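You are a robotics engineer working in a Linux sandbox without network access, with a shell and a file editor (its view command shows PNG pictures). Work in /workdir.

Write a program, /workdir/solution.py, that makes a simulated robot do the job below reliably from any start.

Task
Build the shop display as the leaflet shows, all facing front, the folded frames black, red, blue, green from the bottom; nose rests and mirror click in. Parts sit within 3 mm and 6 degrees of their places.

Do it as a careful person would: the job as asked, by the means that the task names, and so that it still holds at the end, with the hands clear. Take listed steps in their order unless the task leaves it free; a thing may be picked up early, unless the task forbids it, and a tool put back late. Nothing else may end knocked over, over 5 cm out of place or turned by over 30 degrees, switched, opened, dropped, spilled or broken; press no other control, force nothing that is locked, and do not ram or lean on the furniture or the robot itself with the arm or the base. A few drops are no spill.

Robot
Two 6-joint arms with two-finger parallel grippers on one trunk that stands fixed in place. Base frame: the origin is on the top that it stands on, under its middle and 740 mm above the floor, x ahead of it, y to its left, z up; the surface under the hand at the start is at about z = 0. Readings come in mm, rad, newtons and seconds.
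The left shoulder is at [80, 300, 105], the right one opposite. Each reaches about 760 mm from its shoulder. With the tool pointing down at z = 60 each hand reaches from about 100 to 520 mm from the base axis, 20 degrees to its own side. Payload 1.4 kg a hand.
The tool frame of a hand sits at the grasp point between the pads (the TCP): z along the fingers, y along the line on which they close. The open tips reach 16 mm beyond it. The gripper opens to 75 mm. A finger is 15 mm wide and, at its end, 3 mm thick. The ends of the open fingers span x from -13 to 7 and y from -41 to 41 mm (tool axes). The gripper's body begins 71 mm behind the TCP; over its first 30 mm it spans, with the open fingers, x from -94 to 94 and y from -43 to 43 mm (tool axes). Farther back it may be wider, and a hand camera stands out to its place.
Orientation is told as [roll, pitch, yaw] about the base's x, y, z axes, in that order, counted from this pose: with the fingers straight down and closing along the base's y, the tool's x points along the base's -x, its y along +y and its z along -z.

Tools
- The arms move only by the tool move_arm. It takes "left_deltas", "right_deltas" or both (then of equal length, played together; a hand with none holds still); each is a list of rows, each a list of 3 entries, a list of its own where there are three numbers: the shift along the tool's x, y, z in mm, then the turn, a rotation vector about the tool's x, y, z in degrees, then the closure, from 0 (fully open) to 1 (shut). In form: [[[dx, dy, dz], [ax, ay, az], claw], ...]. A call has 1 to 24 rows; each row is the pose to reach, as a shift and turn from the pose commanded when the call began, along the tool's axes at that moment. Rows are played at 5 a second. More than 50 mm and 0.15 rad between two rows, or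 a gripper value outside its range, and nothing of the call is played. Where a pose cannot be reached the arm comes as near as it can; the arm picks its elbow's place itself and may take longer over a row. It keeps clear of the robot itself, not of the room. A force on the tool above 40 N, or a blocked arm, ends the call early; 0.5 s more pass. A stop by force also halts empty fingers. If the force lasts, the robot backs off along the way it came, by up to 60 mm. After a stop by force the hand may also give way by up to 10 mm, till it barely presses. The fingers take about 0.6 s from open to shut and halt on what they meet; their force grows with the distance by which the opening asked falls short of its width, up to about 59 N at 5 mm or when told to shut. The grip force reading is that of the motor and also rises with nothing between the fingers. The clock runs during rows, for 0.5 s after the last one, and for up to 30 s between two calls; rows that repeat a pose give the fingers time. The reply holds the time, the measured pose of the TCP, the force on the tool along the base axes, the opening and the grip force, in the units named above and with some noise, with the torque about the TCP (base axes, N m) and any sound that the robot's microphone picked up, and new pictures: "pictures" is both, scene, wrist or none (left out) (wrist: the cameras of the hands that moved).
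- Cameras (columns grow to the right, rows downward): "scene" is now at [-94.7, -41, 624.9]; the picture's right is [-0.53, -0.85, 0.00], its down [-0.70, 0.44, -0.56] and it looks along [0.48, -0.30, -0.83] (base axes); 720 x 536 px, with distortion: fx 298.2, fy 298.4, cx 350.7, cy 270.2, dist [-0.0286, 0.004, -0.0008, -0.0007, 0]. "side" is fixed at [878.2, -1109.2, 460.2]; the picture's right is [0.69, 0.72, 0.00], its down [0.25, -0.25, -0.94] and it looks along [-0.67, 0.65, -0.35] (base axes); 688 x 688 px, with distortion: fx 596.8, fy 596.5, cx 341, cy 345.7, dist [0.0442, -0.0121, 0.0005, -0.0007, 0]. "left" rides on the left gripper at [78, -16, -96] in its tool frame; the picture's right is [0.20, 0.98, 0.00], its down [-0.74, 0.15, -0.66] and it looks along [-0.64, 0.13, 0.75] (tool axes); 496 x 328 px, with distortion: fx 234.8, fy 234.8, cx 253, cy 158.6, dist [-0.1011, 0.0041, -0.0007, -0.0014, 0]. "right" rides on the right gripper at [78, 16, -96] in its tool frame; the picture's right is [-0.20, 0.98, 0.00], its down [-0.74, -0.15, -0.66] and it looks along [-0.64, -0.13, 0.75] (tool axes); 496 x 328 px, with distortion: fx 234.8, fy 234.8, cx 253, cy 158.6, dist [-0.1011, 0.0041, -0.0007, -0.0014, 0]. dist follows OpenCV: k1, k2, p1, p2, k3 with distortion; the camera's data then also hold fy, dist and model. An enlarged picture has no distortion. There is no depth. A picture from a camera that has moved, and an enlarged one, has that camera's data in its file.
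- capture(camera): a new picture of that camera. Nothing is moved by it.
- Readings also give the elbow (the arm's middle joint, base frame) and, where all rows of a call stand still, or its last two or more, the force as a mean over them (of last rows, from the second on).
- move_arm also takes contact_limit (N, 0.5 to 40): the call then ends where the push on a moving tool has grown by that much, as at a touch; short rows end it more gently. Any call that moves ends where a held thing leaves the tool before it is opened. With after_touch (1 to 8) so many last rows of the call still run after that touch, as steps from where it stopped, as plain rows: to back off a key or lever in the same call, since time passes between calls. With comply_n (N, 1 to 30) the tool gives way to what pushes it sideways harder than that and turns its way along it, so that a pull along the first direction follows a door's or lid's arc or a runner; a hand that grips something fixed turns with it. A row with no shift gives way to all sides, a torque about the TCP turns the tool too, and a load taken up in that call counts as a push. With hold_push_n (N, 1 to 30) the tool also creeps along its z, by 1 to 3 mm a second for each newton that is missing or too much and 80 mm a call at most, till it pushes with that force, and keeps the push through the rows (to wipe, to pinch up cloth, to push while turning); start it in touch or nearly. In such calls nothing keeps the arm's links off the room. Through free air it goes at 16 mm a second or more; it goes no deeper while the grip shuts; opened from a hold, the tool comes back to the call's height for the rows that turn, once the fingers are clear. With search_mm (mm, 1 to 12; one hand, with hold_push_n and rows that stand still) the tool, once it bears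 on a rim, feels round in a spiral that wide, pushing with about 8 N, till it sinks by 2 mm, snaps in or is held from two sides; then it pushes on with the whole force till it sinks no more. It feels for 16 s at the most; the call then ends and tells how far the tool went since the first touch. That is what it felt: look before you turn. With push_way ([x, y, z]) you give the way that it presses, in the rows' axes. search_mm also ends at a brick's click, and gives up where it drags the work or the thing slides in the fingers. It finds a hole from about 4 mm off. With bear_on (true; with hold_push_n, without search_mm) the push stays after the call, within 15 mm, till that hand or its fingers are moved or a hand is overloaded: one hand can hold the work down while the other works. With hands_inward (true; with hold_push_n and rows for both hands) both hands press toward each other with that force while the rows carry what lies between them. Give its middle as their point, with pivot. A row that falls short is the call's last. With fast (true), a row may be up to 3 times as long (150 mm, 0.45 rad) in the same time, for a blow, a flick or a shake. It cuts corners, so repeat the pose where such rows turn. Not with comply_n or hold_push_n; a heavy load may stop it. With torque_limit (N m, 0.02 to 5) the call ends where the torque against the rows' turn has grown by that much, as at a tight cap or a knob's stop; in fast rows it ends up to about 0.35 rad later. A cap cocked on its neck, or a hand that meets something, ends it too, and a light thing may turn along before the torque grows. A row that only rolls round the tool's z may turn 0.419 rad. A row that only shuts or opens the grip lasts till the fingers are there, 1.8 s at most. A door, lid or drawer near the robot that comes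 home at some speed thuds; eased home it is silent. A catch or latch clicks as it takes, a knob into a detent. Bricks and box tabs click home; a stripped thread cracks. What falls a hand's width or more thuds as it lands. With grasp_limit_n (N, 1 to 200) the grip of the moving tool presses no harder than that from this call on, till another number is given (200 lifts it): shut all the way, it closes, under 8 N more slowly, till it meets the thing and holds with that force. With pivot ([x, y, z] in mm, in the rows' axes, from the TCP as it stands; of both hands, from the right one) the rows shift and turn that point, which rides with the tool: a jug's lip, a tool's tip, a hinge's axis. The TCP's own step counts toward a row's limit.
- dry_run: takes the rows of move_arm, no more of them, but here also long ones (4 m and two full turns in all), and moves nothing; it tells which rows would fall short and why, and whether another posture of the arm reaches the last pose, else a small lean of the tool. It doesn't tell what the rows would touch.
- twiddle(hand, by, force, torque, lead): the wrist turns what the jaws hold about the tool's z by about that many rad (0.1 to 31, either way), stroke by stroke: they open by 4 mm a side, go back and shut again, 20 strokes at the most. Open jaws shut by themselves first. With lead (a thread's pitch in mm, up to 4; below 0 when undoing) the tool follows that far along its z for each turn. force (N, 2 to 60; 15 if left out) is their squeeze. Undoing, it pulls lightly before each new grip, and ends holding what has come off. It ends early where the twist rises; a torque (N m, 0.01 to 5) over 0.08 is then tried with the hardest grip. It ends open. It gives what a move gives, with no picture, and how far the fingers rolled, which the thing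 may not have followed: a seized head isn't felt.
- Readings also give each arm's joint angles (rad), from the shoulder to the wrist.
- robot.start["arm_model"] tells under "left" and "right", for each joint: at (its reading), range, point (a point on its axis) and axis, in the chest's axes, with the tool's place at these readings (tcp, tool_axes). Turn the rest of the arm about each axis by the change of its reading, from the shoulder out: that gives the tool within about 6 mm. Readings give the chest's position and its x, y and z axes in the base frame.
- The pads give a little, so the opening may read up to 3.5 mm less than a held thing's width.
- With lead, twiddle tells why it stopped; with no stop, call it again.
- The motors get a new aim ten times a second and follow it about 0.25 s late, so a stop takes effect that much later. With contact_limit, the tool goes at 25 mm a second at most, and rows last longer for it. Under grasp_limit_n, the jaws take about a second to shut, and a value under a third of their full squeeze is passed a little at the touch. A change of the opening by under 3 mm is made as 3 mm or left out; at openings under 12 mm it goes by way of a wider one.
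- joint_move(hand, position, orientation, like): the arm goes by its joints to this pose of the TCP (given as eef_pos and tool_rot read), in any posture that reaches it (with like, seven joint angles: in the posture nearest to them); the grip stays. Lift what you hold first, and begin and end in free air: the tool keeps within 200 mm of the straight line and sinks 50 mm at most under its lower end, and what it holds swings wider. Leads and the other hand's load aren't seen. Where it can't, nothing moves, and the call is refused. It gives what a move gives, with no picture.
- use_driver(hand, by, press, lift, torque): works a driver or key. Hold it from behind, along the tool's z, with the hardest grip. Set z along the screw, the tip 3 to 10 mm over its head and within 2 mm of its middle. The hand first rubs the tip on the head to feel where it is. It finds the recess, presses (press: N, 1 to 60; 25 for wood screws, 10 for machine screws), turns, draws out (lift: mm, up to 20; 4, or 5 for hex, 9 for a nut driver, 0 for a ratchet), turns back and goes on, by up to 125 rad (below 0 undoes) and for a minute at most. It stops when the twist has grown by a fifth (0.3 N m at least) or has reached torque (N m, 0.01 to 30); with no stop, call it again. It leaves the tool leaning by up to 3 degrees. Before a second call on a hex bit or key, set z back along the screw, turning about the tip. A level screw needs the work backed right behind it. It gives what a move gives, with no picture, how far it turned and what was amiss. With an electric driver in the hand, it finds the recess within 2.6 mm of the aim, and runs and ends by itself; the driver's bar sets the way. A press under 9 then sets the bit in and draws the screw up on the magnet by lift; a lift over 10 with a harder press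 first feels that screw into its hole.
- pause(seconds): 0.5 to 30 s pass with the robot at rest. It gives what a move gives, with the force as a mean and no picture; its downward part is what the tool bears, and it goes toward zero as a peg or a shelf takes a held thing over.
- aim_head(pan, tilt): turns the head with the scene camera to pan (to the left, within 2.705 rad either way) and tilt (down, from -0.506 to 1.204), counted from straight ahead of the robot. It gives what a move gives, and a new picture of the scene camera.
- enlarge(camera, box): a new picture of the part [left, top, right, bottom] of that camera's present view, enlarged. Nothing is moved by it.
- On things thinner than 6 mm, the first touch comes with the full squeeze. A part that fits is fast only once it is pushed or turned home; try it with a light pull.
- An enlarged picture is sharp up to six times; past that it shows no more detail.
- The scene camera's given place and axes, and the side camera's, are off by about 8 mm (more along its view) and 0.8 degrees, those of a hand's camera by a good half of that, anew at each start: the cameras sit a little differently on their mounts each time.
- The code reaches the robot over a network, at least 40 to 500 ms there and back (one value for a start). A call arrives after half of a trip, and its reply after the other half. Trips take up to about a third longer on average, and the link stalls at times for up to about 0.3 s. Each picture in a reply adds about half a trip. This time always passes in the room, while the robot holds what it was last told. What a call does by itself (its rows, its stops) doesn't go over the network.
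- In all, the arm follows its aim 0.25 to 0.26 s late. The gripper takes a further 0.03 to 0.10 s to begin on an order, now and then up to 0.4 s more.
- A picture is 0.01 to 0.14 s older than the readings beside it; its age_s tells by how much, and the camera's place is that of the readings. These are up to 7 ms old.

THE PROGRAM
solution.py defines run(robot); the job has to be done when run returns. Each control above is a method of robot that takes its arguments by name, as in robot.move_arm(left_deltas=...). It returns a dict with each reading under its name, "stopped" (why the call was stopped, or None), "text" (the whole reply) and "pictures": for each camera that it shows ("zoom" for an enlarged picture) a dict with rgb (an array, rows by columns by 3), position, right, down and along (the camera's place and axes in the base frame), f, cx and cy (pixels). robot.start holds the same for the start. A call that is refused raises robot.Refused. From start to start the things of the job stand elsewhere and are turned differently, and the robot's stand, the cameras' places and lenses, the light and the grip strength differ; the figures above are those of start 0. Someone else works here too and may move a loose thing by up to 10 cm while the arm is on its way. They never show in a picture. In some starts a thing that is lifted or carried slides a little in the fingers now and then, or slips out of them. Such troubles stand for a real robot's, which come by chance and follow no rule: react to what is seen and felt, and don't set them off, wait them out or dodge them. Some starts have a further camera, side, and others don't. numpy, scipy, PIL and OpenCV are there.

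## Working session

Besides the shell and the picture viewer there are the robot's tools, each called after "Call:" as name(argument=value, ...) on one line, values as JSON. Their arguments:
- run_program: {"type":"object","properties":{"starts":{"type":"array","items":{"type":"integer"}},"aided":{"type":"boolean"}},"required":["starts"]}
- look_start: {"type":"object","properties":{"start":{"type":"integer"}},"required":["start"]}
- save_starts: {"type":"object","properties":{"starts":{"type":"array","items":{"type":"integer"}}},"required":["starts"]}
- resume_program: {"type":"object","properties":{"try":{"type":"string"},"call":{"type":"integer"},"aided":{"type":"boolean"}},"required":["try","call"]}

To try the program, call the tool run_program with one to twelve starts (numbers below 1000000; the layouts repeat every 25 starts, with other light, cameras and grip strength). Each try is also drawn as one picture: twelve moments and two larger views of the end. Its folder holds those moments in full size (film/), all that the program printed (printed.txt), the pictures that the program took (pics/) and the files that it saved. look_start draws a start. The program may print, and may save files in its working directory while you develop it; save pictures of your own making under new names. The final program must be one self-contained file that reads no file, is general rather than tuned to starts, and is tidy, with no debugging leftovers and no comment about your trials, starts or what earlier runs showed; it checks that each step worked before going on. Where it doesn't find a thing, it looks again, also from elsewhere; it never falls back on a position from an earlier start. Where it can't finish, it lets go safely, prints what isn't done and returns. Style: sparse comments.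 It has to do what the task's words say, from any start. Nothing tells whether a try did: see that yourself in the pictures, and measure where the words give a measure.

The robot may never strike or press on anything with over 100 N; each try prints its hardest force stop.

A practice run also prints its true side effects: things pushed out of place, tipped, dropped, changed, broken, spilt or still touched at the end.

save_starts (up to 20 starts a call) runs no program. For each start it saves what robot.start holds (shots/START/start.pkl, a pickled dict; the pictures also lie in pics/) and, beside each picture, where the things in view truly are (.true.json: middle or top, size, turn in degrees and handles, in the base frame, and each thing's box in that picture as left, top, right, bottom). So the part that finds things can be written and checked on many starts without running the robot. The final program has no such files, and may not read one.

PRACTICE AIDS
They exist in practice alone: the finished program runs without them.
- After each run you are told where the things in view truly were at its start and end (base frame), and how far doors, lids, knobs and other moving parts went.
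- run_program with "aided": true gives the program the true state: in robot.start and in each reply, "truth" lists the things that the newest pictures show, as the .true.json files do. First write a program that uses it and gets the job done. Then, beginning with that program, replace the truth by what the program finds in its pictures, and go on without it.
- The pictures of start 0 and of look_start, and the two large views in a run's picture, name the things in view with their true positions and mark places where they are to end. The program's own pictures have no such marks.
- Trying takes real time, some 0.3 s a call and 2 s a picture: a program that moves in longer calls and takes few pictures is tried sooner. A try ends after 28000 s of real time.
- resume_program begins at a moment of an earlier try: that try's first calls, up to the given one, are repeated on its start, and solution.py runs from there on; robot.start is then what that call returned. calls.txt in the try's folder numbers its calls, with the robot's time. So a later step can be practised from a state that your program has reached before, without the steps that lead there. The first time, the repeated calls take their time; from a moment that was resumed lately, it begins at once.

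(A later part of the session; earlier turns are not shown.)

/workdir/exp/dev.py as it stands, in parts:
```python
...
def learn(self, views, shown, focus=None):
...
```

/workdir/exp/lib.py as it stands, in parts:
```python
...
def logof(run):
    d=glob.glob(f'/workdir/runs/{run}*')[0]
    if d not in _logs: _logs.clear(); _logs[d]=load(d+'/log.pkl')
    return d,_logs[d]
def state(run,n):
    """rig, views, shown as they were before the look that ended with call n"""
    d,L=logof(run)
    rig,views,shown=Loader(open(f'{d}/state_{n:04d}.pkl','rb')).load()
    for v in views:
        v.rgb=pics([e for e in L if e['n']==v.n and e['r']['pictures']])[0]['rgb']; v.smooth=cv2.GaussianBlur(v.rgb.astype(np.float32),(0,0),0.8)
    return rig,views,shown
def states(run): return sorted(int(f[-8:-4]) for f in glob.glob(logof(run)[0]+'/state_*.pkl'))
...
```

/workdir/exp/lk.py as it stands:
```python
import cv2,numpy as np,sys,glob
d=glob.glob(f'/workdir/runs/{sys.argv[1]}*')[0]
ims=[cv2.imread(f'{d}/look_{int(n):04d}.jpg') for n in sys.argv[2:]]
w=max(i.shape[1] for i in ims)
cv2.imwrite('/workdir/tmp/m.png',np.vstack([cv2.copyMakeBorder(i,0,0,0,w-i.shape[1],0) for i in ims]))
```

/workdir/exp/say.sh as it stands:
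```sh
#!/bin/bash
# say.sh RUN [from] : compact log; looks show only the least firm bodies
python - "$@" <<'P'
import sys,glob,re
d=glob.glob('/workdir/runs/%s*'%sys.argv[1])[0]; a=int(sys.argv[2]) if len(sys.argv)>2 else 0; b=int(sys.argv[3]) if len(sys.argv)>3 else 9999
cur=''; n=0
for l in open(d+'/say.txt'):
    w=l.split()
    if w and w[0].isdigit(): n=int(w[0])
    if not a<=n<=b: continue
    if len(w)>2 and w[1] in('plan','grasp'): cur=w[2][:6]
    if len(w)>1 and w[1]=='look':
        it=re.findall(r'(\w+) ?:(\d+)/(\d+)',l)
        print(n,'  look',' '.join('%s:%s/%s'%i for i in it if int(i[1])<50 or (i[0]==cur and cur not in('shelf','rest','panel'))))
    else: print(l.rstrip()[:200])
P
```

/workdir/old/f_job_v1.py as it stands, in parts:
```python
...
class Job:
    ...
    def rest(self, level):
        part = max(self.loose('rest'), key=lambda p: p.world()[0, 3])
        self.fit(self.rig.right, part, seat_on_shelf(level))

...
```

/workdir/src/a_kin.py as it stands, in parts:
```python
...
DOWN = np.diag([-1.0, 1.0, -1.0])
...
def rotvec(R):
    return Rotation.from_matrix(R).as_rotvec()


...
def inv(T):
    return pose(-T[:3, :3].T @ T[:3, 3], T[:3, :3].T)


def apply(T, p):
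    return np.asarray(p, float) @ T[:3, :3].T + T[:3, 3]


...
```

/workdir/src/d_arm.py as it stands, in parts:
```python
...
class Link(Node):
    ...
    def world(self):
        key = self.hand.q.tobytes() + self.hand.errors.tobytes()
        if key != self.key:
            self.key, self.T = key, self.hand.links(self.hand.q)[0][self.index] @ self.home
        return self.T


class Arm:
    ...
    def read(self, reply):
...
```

View /workdir/tmp/m.png

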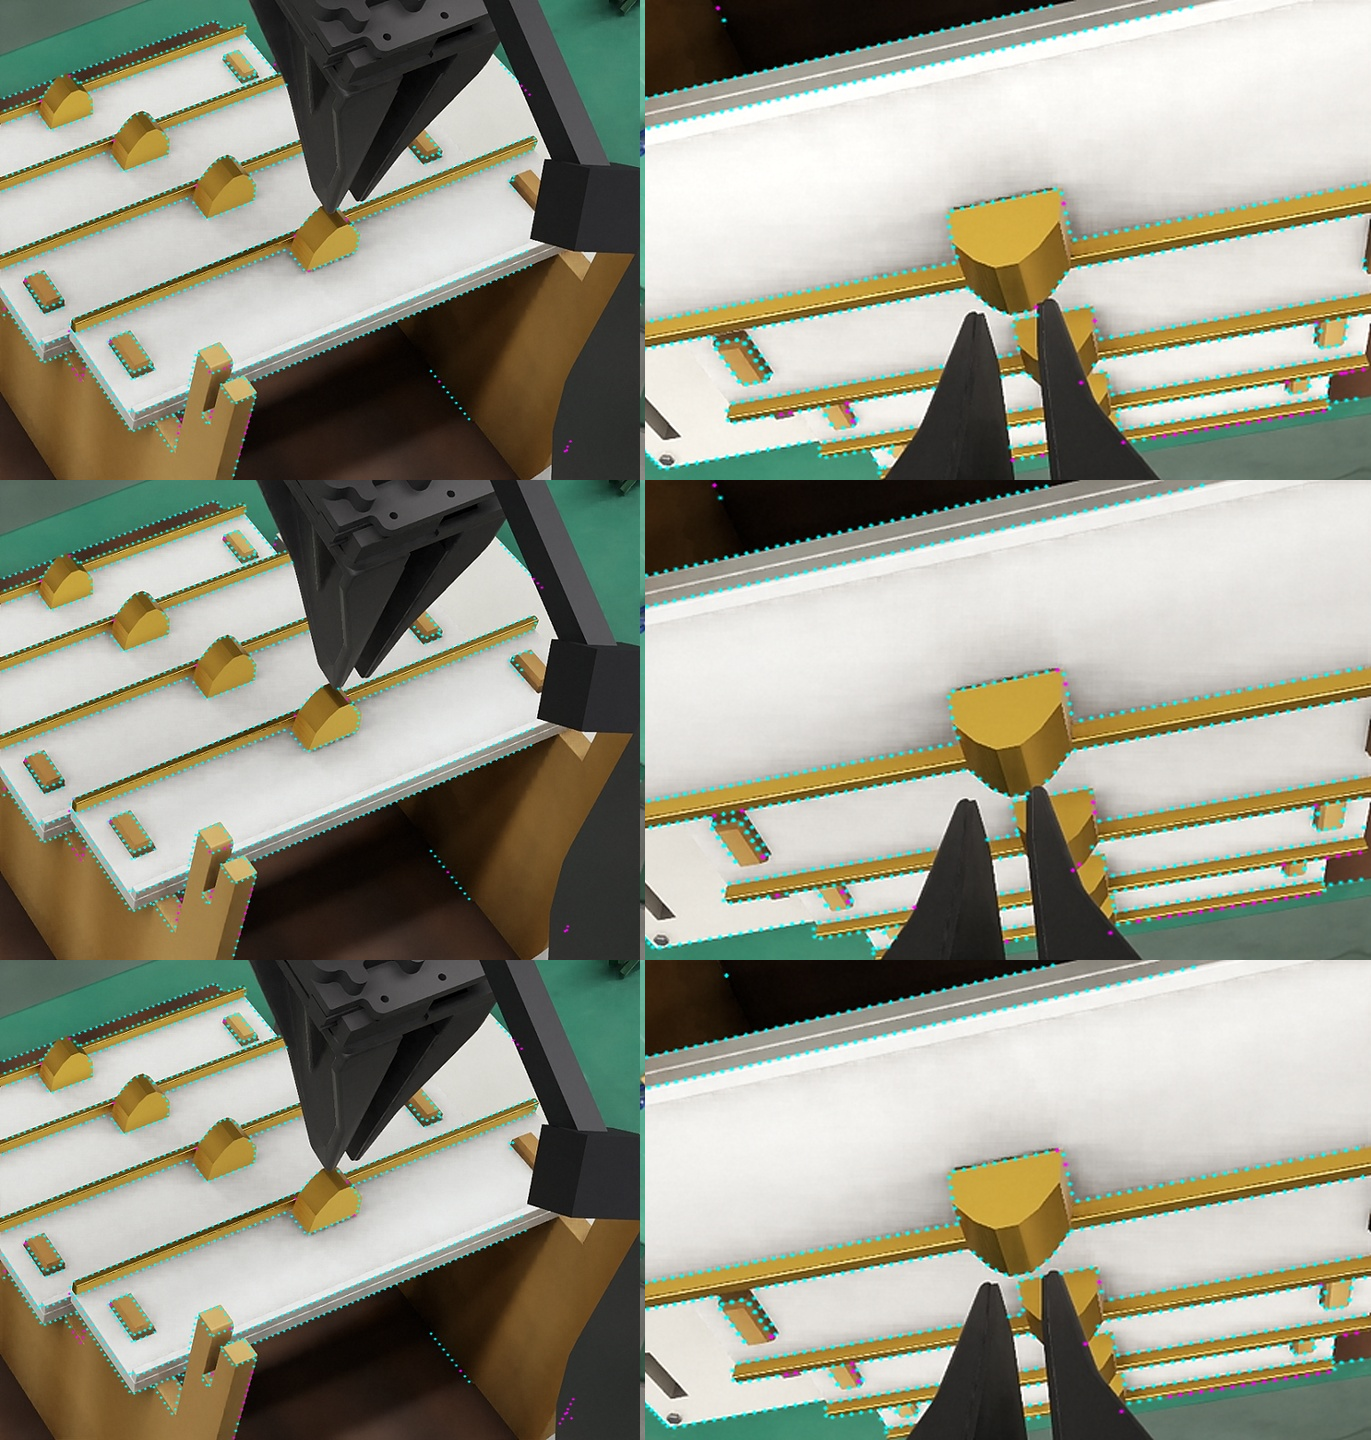

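```bash
cd /workdir/exp; cat > s18e.py <<'E'
from lib import *
np.set_printoptions(precision=2,suppress=True,linewidth=200)
for run,n0,rng in (('038_start18',535,range(535,549)),('038_start18',563,range(563,579)),('038_start18',592,range(592,600)),('038_start20',None,range(505,519)),('038_start17',None,range(480,492))):
    d,L=logof(run)
    n0=n0 or max(n for n in states(run) if n<rng[-1])
    rig,views,shown=state(run,n0); rig.learn(views,shown,rig.focus); rest=rig.focus
    by={e['n']:e['kw']['by'] for e in L if e['name']=='aims'}
    for e in L:
        if e['n'] in rng and e['n']>=n0 and 'right_eef_pos' in e['r']:
            rig.right.read(e['r']); r=e['r']
            T=inv(rest.world())@rig.right.hand.T
            print(e['n'],by.get(e['n'],e['name']),apply(T,[5,0,16]),np.degrees(rotvec(T[:3,:3]@DOWN)),r['right_opening'],r['right_wrist_force'],r['right_wrist_torque'],(r['stopped'] or '')[:110],r.get('heard') or '')
    print()
E
python s18e.py
```

```text
536 slide [-0.73  0.88 20.82] [ -0.05 -11.82   0.  ] 8.8 [1.3, -1.2, 2.1] [0.05, 0.01, 0.01]  
537 trim [-0.3  -0.07 19.17] [  0.18 -11.19   0.77] 8.8 [-1.6, 0.9, -0.4] [0.02, -0.03, -0.01]  
538 push [-2.57 -0.45 16.82] [  0.21 -10.37   0.63] 7.6 [0.2, -0.1, 0.0] [-0.03, 0.02, 0.01]  
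539 push [-2.62 -0.37 16.33] [  0.15 -10.29   0.76] 8.0 [0.5, 0.4, 1.6] [0.0, 0.05, 0.02]  
540 push [-2.89 -0.69 16.63] [  0.13 -10.34   0.67] 8.0 [-0.9, 0.0, -0.5] [-0.05, -0.04, 0.02]  
541 push [-3.03 -0.73 16.31] [  0.07 -10.3    0.63] 8.0 [0.7, 0.7, 3.0] [-0.01, -0.01, -0.01]  
542 push [-3.16 -0.73 16.18] [  0.08 -10.23   0.63] 8.0 [1.0, -0.5, 2.7] [-0.03, 0.03, 0.01]  
543 push [-3.33 -1.04 16.14] [ -0.04 -10.25   0.61] 8.0 [1.2, 1.2, 2.6] [-0.01, 0.0, 0.0]  
544 push [-3.1  -0.79 16.16] [ -0.07 -10.37   0.72] 8.0 [1.2, -0.3, 2.2] [-0.02, 0.02, 0.04]  
545 push [-3.65 -1.19 15.62] [ -0.03 -10.16   0.66] 8.4 [0.1, 1.1, 6.3] [-0.04, 0.02, 0.04] stopped in row 12 (right hand): the force on the tool passed its limit at 44 N (the readings are from after th 
546 joint_move [-3.19 -0.95 16.07] [ -0.09 -10.33   0.71] 8.0 [0.6, 0.2, 2.6] [-0.04, 0.04, -0.01]  
547 push [-3.35 -1.26 15.88] [ -0.06 -10.2    0.6 ] 8.0 [0.0, 0.3, 5.7] [-0.02, -0.02, 0.03] stopped in row 4 (right hand): the held thing left the tool; the commanded pose is now the measured one 
548 joint_move [-3.22 -1.16 16.07] [ -0.05 -10.27   0.61] 8.0 [-0.5, 1.0, 1.9] [0.0, 0.02, 0.02]  

564 slide [-1.27 -2.28 19.82] [ -0.2  -12.22   0.01] 8.4 [0.9, -1.1, 1.3] [0.03, 0.06, 0.01]  
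565 trim [-0.08 -0.35 18.14] [  0.23 -11.54   0.37] 8.4 [-1.4, -1.2, -0.8] [-0.02, -0.03, 0.07]  
566 push [-0.78 -0.62 19.1 ] [  0.13 -11.43   0.47] 7.6 [-0.3, 0.1, -0.1] [-0.04, -0.03, 0.02]  
567 push [-3.12 -0.95 16.35] [  0.36 -10.49   0.18] 8.4 [-0.6, 0.6, 0.3] [-0.03, 0.03, 0.01]  
568 push [-3.26 -1.28 16.13] [  0.38 -10.41   0.07] 8.0 [0.2, 1.1, 3.2] [0.0, -0.03, -0.02] stopped in row 6 (right hand): the held thing left the tool; the commanded pose is now the measured one 
569 joint_move [-3.18 -0.96 16.28] [  0.37 -10.48   0.18] 8.0 [0.0, 0.4, 1.7] [-0.04, -0.06, 0.02]  
570 push [-3.44 -1.11 16.09] [  0.4  -10.41   0.08] 8.4 [0.1, 0.5, 1.8] [0.01, 0.01, -0.02]  
571 push [-3.52 -1.02 15.9 ] [  0.38 -10.39   0.11] 8.4 [1.6, 0.2, 3.5] [-0.04, 0.02, 0.0]  
572 push [-3.58 -0.85 16.02] [  0.38 -10.4    0.18] 8.4 [1.3, 0.1, 2.7] [-0.02, 0.02, 0.03]  
573 push [-4.23 -0.94 15.51] [  0.44 -10.21   0.07] 8.8 [-1.2, 1.0, 5.6] [-0.01, 0.02, -0.01] stopped in row 13 (right hand): the force on the tool passed its limit at 40 N (the readings are from after th 
574 joint_move [-3.63 -1.12 16.01] [  0.38 -10.41   0.07] 8.4 [0.3, 1.1, 1.6] [-0.04, -0.02, -0.02]  
575 push [-4.07 -1.04 15.64] [  0.44 -10.21   0.07] 8.8 [-0.4, 1.0, 4.9] [-0.03, 0.05, -0.04] stopped in row 12 (right hand): the force on the tool passed its limit at 44 N (the readings are from after th 
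576 joint_move [-3.82 -0.98 15.95] [  0.43 -10.32   0.08] 8.8 [0.3, 0.1, 2.7] [0.01, 0.0, -0.03]  
577 push [-4.21 -0.98 15.57] [  0.45 -10.16   0.07] 8.8 [-0.1, 0.9, 6.2] [-0.04, -0.01, 0.02] stopped in row 12 (right hand): the force on the tool passed its limit at 43 N (the readings are from after th 
578 joint_move [-3.76 -1.06 16.05] [  0.43 -10.29   0.1 ] 8.8 [-0.6, 0.5, 2.2] [0.0, -0.02, 0.02]  

593 slide [-0.32  0.79 20.83] [  0.08 -12.13   0.13] 7.2 [1.7, -1.1, 1.9] [0.02, 0.06, -0.02]  
594 trim [-0.19 -0.09 19.42] [  0.19 -11.43  -0.36] 7.2 [-1.0, 0.0, -0.3] [0.0, -0.05, 0.08]  
595 push [-0.55  0.18 17.49] [  0.24 -10.93  -0.11] 7.2 [-1.3, -0.4, -1.9] [0.02, -0.04, 0.06]  
596 push [-0.77  0.03 16.69] [  0.19 -10.85  -0.11] 8.0 [0.3, -0.5, 1.9] [0.02, 0.0, 0.01]  
597 push [-0.62 -0.25 16.85] [  0.09 -10.86  -0.09] 8.0 [-0.4, 0.6, -0.2] [0.0, -0.03, 0.04]  
598 push [-0.67 -0.39 15.51] [  0.1  -10.72  -0.1 ] 8.0 [-1.2, 0.7, -0.1] [-0.02, 0.04, 0.0]  snap
599 grip [-0.48 -0.   15.58] [  0.12 -10.74   0.02] 22.0 [0.2, -0.2, -0.6] [0.02, 0.02, 0.03]  

510 slide [ 0.91 -0.88 21.01] [  0.05 -12.19  -0.06] 8.7 [1.9, 0.3, 2.4] [0.0, 0.03, 0.07]  
511 trim [ 1.92 -0.43 20.46] [  0.12 -12.02   0.13] 8.7 [-0.1, -0.5, 2.1] [0.02, -0.02, -0.01]  
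512 trim [ 0.95 -0.9  19.29] [  0.14 -11.77  -0.05] 8.7 [0.3, 0.3, 1.0] [-0.01, -0.05, -0.02]  
513 trim [-0.93  0.4  18.8 ] [  0.55 -11.05  -0.01] 8.7 [-1.1, 0.1, -1.4] [-0.05, -0.03, 0.02]  
514 push [-1.34 -0.47 17.44] [  0.54 -10.58  -0.14] 7.3 [0.6, 0.0, 0.4] [0.0, 0.02, -0.03]  
515 push [-1.   -0.51 17.2 ] [  0.54 -10.43  -0.15] 7.6 [-0.4, 0.6, 0.9] [0.0, 0.0, 0.0]  
516 push [-1.25 -0.41 16.97] [  0.53 -10.17  -0.1 ] 7.8 [-0.8, 0.9, 0.5] [-0.01, 0.0, -0.02]  
517 push [-1.17 -0.54 15.93] [  0.58 -10.04  -0.19] 7.8 [-0.4, -0.2, 0.7] [0.0, 0.02, -0.02]  snap
518 grip [-1.12 -0.33 16.08] [  0.55 -10.12  -0.08] 21.8 [0.5, 0.0, -0.6] [0.02, 0.02, 0.03]  

485 slide [ 1.07  0.82 20.87] [  0.21 -12.44   0.01] 8.3 [0.3, -1.6, 1.7] [0.03, 0.06, 0.05]  
486 trim [-1.33  0.13 18.18] [  0.51 -10.65  -0.19] 8.3 [-0.9, 0.5, -1.3] [0.03, -0.02, -0.03]  
487 trim [ 0.2   0.6  18.46] [  0.52 -11.14  -0.65] 8.3 [-1.2, 0.5, -1.3] [0.02, 0.02, 0.02]  
488 push [ 0.09  0.26 17.37] [  0.58 -10.98  -0.82] 8.5 [-0.5, 0.1, 1.6] [0.02, 0.02, -0.02]  
489 push [-0.16 -0.14 18.5 ] [  0.53 -11.02  -0.85] 9.0 [-0.3, 0.1, -0.6] [-0.04, 0.01, -0.02]  
490 push [-2.24  0.9  18.02] [  0.84 -10.46  -0.94] 8.0 [0.6, 0.4, 2.4] [0.01, 0.07, -0.03]  snap
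491 grip [-2.31  1.79 18.53] [  1.07 -10.59  -0.91] 21.8 [-0.4, 1.4, 1.6] [-0.07, -0.01, 0.01]  
```

```bash
cd /workdir/runs; for d in 028* 029* 03*; do echo "$d: $(cut -c1-90 $d/printed.txt | uniq -c | tr -s ' ' | tr '\n' '|' | cut -c1-330)"; done; cat 038_start21/printed.txt; sed -n 25,45p 038_start21/calls.txt | cut -c1-200
```

```text
028_start26: 
028_start27:  1 failed|
028_start28:  1 failed|
028_start29:  1 failed|
028_start30:  1 failed|
029_start34: 
030_start27: 
030_start34: 
031_start27: 
032_start28:  1 trouble: the green is not where it was seen|
032_start29:  1 trouble: the right arm was stopped: stopped in row 7 (right hand): the held thing left the| 1 trouble: the right arm was stopped: stopped in row 4 (right hand): the held thing left the| 1 trouble: the right arm was stopped: stopped in row 11 (right hand): the held thing left th| 4 trouble: could not find: rest| 1 gave up|
032_start52:  1 trouble: the right arm was stopped: stopped in row 6 (right hand): the held thing left the| 5 trouble: could not find: shelf| 1 gave up|
032_start55:  2 trouble: the fingers missed the rest| 6 trouble: could not find: blue, green| 1 gave up|
033_start75:  5 trouble: the rest does not sit well| 1 the display is built|
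033_start76:  1 trouble: the right arm was stopped: stopped in row 8 (right hand): the held thing left the| 6 trouble: no grip reaches the plate| 1 gave up| 1 not done: plate 1, header 1, mirror 1, frame 1, frame 2, frame 3, frame 4|
033_start77:  1 trouble: the right arm was stopped: stopped in row 6 (right hand): the held thing left the| 1 trouble: the shelf is not where it was seen| 6 trouble: no room for the left arm where it is to go| 1 gave up| 1 not done: shelf 4, rest 1, rest 2, rest 3, rest 4, plate 1, header 1, mirror 1, frame 1, f|
033_start78:  7 trouble: no grip reaches the plate| 1 gave up| 1 not done: plate 1, header 1, mirror 1, frame 1, frame 2, frame 3, frame 4|
033_start79:  1 the display is built|
033_start80:  1 trouble: the shelf is not where it was seen| 4 trouble: the rest does not sit well| 1 the display is built|
033_start81:  7 trouble: the rest does not sit well| 1 gave up| 1 not done: rest 4, plate 1, header 1, mirror 1, frame 1, frame 2, frame 3, frame 4|
033_start82:  1 the display is built|
034_start101:  1 trouble: the plinth is not where it was seen| 6 trouble: <<run_path>.Node object at 0x7fd6ad723590>| 1 gave up| 1 not done: panel 1, panel 2, shelf 1, shelf 2, shelf 3, shelf 4, rest 1, rest 2, rest 3, re|
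034_start102:  1 trouble: the shelf is not where it was seen| 1 the display is built|
034_start103:  1 trouble: the shelf is not where it was seen| 1 trouble: the right arm was stopped: stopped in row 4 (right hand): the held thing left the| 1 the display is built|
034_start106:  1 trouble: the shelf is not where it was seen| 1 the display is built|
034_start83:  1 the display is built|
034_start84:  2 trouble: the shelf is not where it was seen| 1 trouble: the right arm was stopped: stopped in row 15 (right hand): the held thing left th| 2 trouble: could not find: rest| 1 gave up| 1 not done: rest 3, rest 4, plate 1, header 1, mirror 1, frame 1, frame 2, frame 3, frame 4|
034_start85:  1 trouble: the header does not sit well| 1 trouble: the mirror does not go in| 1 trouble: the header is not where it was put| 1 the display is built|
034_start86:  2 trouble: the shelf is not where it was seen| 3 trouble: the mirror does not go in| 1 the display is built|
035_start100:  1 trouble: the plinth is not where it was seen|
036_start104: 
036_start105: 
036_start107: 
036_start108: 
036_start109: 
036_start110: 
036_start111: 
036_start125: 
036_start126: 
036_start127: 
037_start108:  1 trouble: the shelf is not where it was seen| 1 trouble: the right arm was stopped: stopped in row 10 (right hand): the held thing left th| 1 the display is built|
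037_start132:  1 trouble: the right arm was stopped: stopped in row 8 (right hand): the held thing left the| 1 trouble: the shelf is not where it was seen| 1 trouble: the red is not where it was put| 1 the display is built|
037_start133:  1 the display is built|
038_start12:  1 the display is built|
038_start13:  1 the display is built|
038_start14:  1 the display is built|
038_start15:  1 trouble: the shelf is not where it was seen| 1 the display is built|
038_start16:  1 trouble: the red is not where it was put| 1 the display is built|
038_start17:  1 trouble: the red does not go in| 1 the display is built|
038_start18:  1 trouble: the shelf is not where it was seen| 1 the display is built|
038_start19:  1 the display is built|
038_start20:  1 the display is built|
038_start21:  1 trouble: the right arm was stopped: stopped in row 13 (right hand): the held thing left th| 2 trouble: could not find: panel| 1 gave up| 1 not done: panel 1, panel 2, shelf 1, shelf 2, shelf 3, shelf 4, rest 1, rest 2, rest 3, re|
038_start22:  1 trouble: the shelf is not where it was seen| 6 trouble: no room for the right arm where it is to go| 1 gave up| 1 not done: shelf 3, shelf 4, rest 1, rest 2, rest 3, rest 4, plate 1, header 1, mirror 1, f|
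038_start23:  1 trouble: the red is not where it was put| 1 the display is built|
trouble: the right arm was stopped: stopped in row 13 (right hand): the held thing left the tool; the commanded pose is now the measured one
trouble: could not find: panel
trouble: could not find: panel
gave up
not done: panel 1, panel 2, shelf 1, shelf 2, shelf 3, shelf 4, rest 1, rest 2, rest 3, rest 4, plate 1, header 1, mirror 1, frame 1, frame 2, frame 3, frame 4
25 76.8 s move_arm
26 78.2 s pause
27 78.5 s enlarge
28 79.0 s capture
29 83.9 s move_arm
30 86.4 s move_arm
31 88.9 s move_arm
32 91.1 s move_arm
33 94.6 s move_arm
34 96.0 s pause
35 96.3 s enlarge
36 96.8 s capture
37 101.9 s move_arm
38 103.7 s pause
39 104.7 s joint_move
40 106.4 s move_arm
41 107.8 s move_arm
42 111.9 s move_arm
43 114.7 s move_arm
44 116.1 s pause
45 116.4 s enlargecut: 036_start104/printed.txt: No such file or directory
cut: 036_start105/printed.txt: No such file or directory
cut: 036_start107/printed.txt: No such file or directory
cut: 036_start108/printed.txt: No such file or directory
cut: 036_start109/printed.txt: No such file or directory
cut: 036_start110/printed.txt: No such file or directory
cut: 036_start111/printed.txt: No such file or directory
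cut: 036_start125/printed.txt: No such file or directory
cut: 036_start126/printed.txt: No such file or directory
cut: 036_start127/printed.txt: No such file or directory
```

```bash
cd /workdir/runs; ls 034_start84 032_start29 038_start21 | grep -v "look_\|state_\|ckpt" ; ls 038_start21/film | head -20; exp=../exp; cd ..; exp/say.sh 034_start84 2>/dev/null | grep -v look | tail -12
```

```text
032_start29:
calls.txt
end.pkl
film.png
printed.txt
say.txt
solution.py

034_start84:
calls.txt
end.pkl
film.png
printed.txt
say.txt
solution.py

038_start21:
calls.txt
end.pkl
film
film.png
log.pkl
log.pkl.0097
log.pkl.0163
log.pkl.0231
pics
printed.txt
say.txt
solution.py
00_0s.png
01_39s.png
02_67s.png
03_84s.png
04_108s.png
05_128s.png
06_178s.png
07_230s.png
08_311s.png
09_393s.png
10_521s.png
11_596s.png
456 press 32 [ 341.94 -358.12   96.76] [-0.9  0.3  0.6]
457 press 38 [ 342.13 -358.05   95.52] [-0.5  0.   0.4] snap
460 seated rest [0.0 0.0 0.0 | 0.0 0.0 0.0] 1.00 snap
460 == 10 install rest 2
460 plan rest 6.00 [402.62  91.59  13.54]
476 grasp rest [-0.3 -0.3 -0.2 | -0.2 -0.1 0.2]
477 closed 19.30
482 held [0.3 0.1 -0.7 | 0.2 0.4 -0.4]
483 trouble the right arm was stopped: stopped in row 15 (right hand): the held thing left the tool; the commanded pose is now the measured one
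584 trouble could not find: rest
681 trouble could not find: rest
681 note GAVE UP
```

View /workdir/runs/034_start84/film.png

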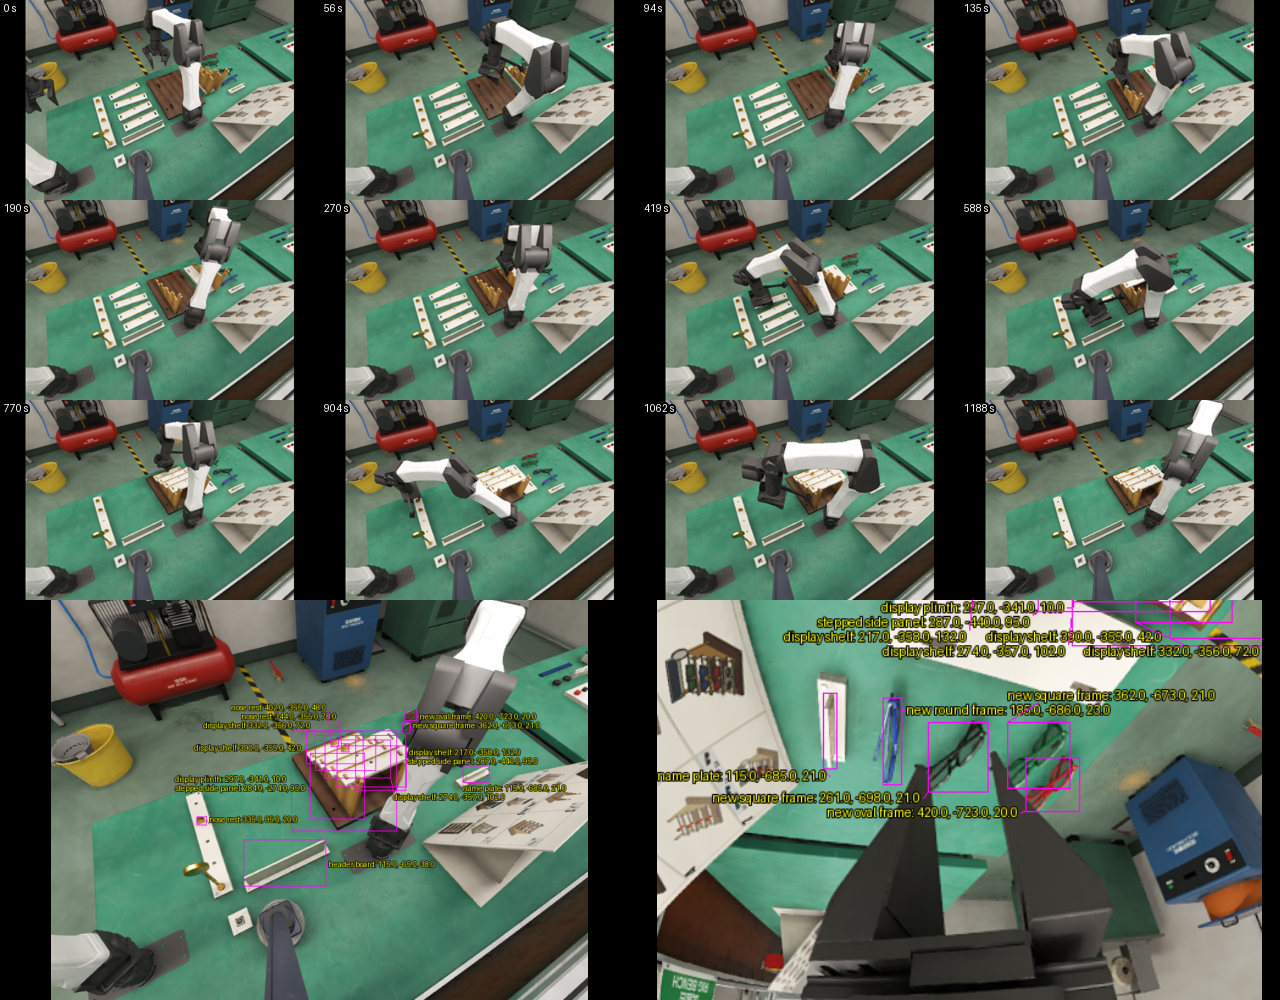

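View /workdir/runs/038_start21/film.png

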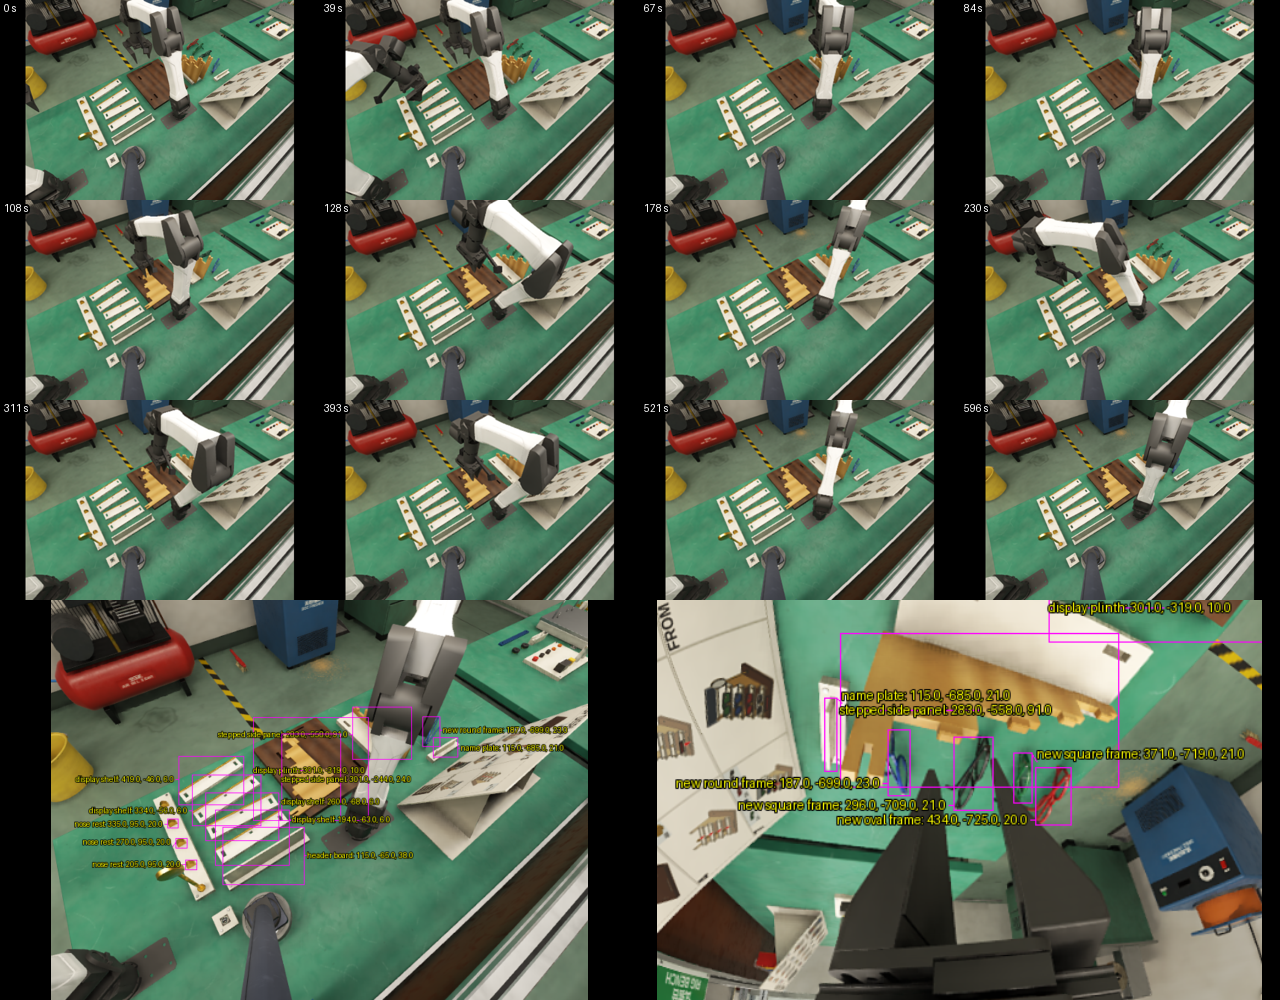

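```bash
cd /workdir; exp/say.sh 038_start16 596 640; exp/say.sh 038_start23 636 680; ls runs/038_start16/look_06[0-3]*
```

```text
602   look 
604 hover 0 [0. 0.] [0.4 0.3 -0.2 | 0.2 0.3 -0.2] [2.54 2.63 0.49]
605 dipped [-0.64  0.13 -0.74] [-0.7 -2.5  4.5]
612   look 
616   look 
616 trouble the red is not where it was put
634 note found 1 red [ 212.68 -130.62   -0.38] 89.90
639   look 
639 later red 7.00
639 == 16 stage 2
639 later blue 7.00
639 == 17 stage 3
639 later green 0.50
639 relay 7.00 [215. -79.   0.] 90.00
638   look 
641 hover 0 [0. 0.] [1.1 -1.3 0.6 | 0.2 -0.0 -0.3] [2.57 2.57 0.56]
644 dipped [ 0.15 -0.88  0.1 ] [-0.2 -1.8  5.4]
651   look 
655   look 
655 trouble the red is not where it was put
673 note found 1 red [ 212.56 -113.86   -0.18] 89.57
678   look 
678 later red 7.00
678 == 16 stage 2
678 later blue 7.00
678 == 17 stage 3
678 later green 1.75
678 relay 6.98 [215. -62.   0.] 90.00
runs/038_start16/look_0602.jpg
runs/038_start16/look_0612.jpg
runs/038_start16/look_0616.jpg
runs/038_start16/look_0639.jpg
```

```bash
cd /workdir; grep "^61[26] \|^639 " runs/038_start16/say.txt; grep "^65[15] " runs/038_start23/say.txt; cd exp; python lk.py 038_start16 612 616; cp ../tmp/m.png ../tmp/m1.png; python lk.py 038_start23 651;  python - <<'E'
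import cv2,numpy as np
im=np.vstack([cv2.imread('/workdir/tmp/m1.png'),cv2.imread('/workdir/tmp/m.png')]); cv2.imwrite('/workdir/tmp/m.png',cv2.resize(im,None,fx=0.8,fy=0.8,interpolation=cv2.INTER_AREA))
E
```

```text
612   look 2.2s header:95/98 header:84/314 strip:81/32 plinth:71/50 panel:72/37 shelf:76/14
616   look 1.9s header:97/95 header:84/321 strip:81/34 plinth:67/50 panel:72/37 shelf:74/16
616 trouble the red is not where it was put
639   look 2.0s plinth:89/171 header:100/151 header:99/142 red:90/569 strip:100/58 mirror:93/29 panel:87/34 shelf:100/30 shelf:93/15 shelf:99/102
639 later red 7.00
639 == 16 stage 2
639 later blue 7.00
639 == 17 stage 3
639 later green 0.50
639 relay 7.00 [215. -79.   0.] 90.00
651   look 1.8s header:95/145 header:67/100 plinth:64/43 panel:76/36 shelf:78/21
655   look 1.8s header:95/144 header:72/103 plinth:69/43 panel:79/36 shelf:78/21
655 trouble the red is not where it was put
```

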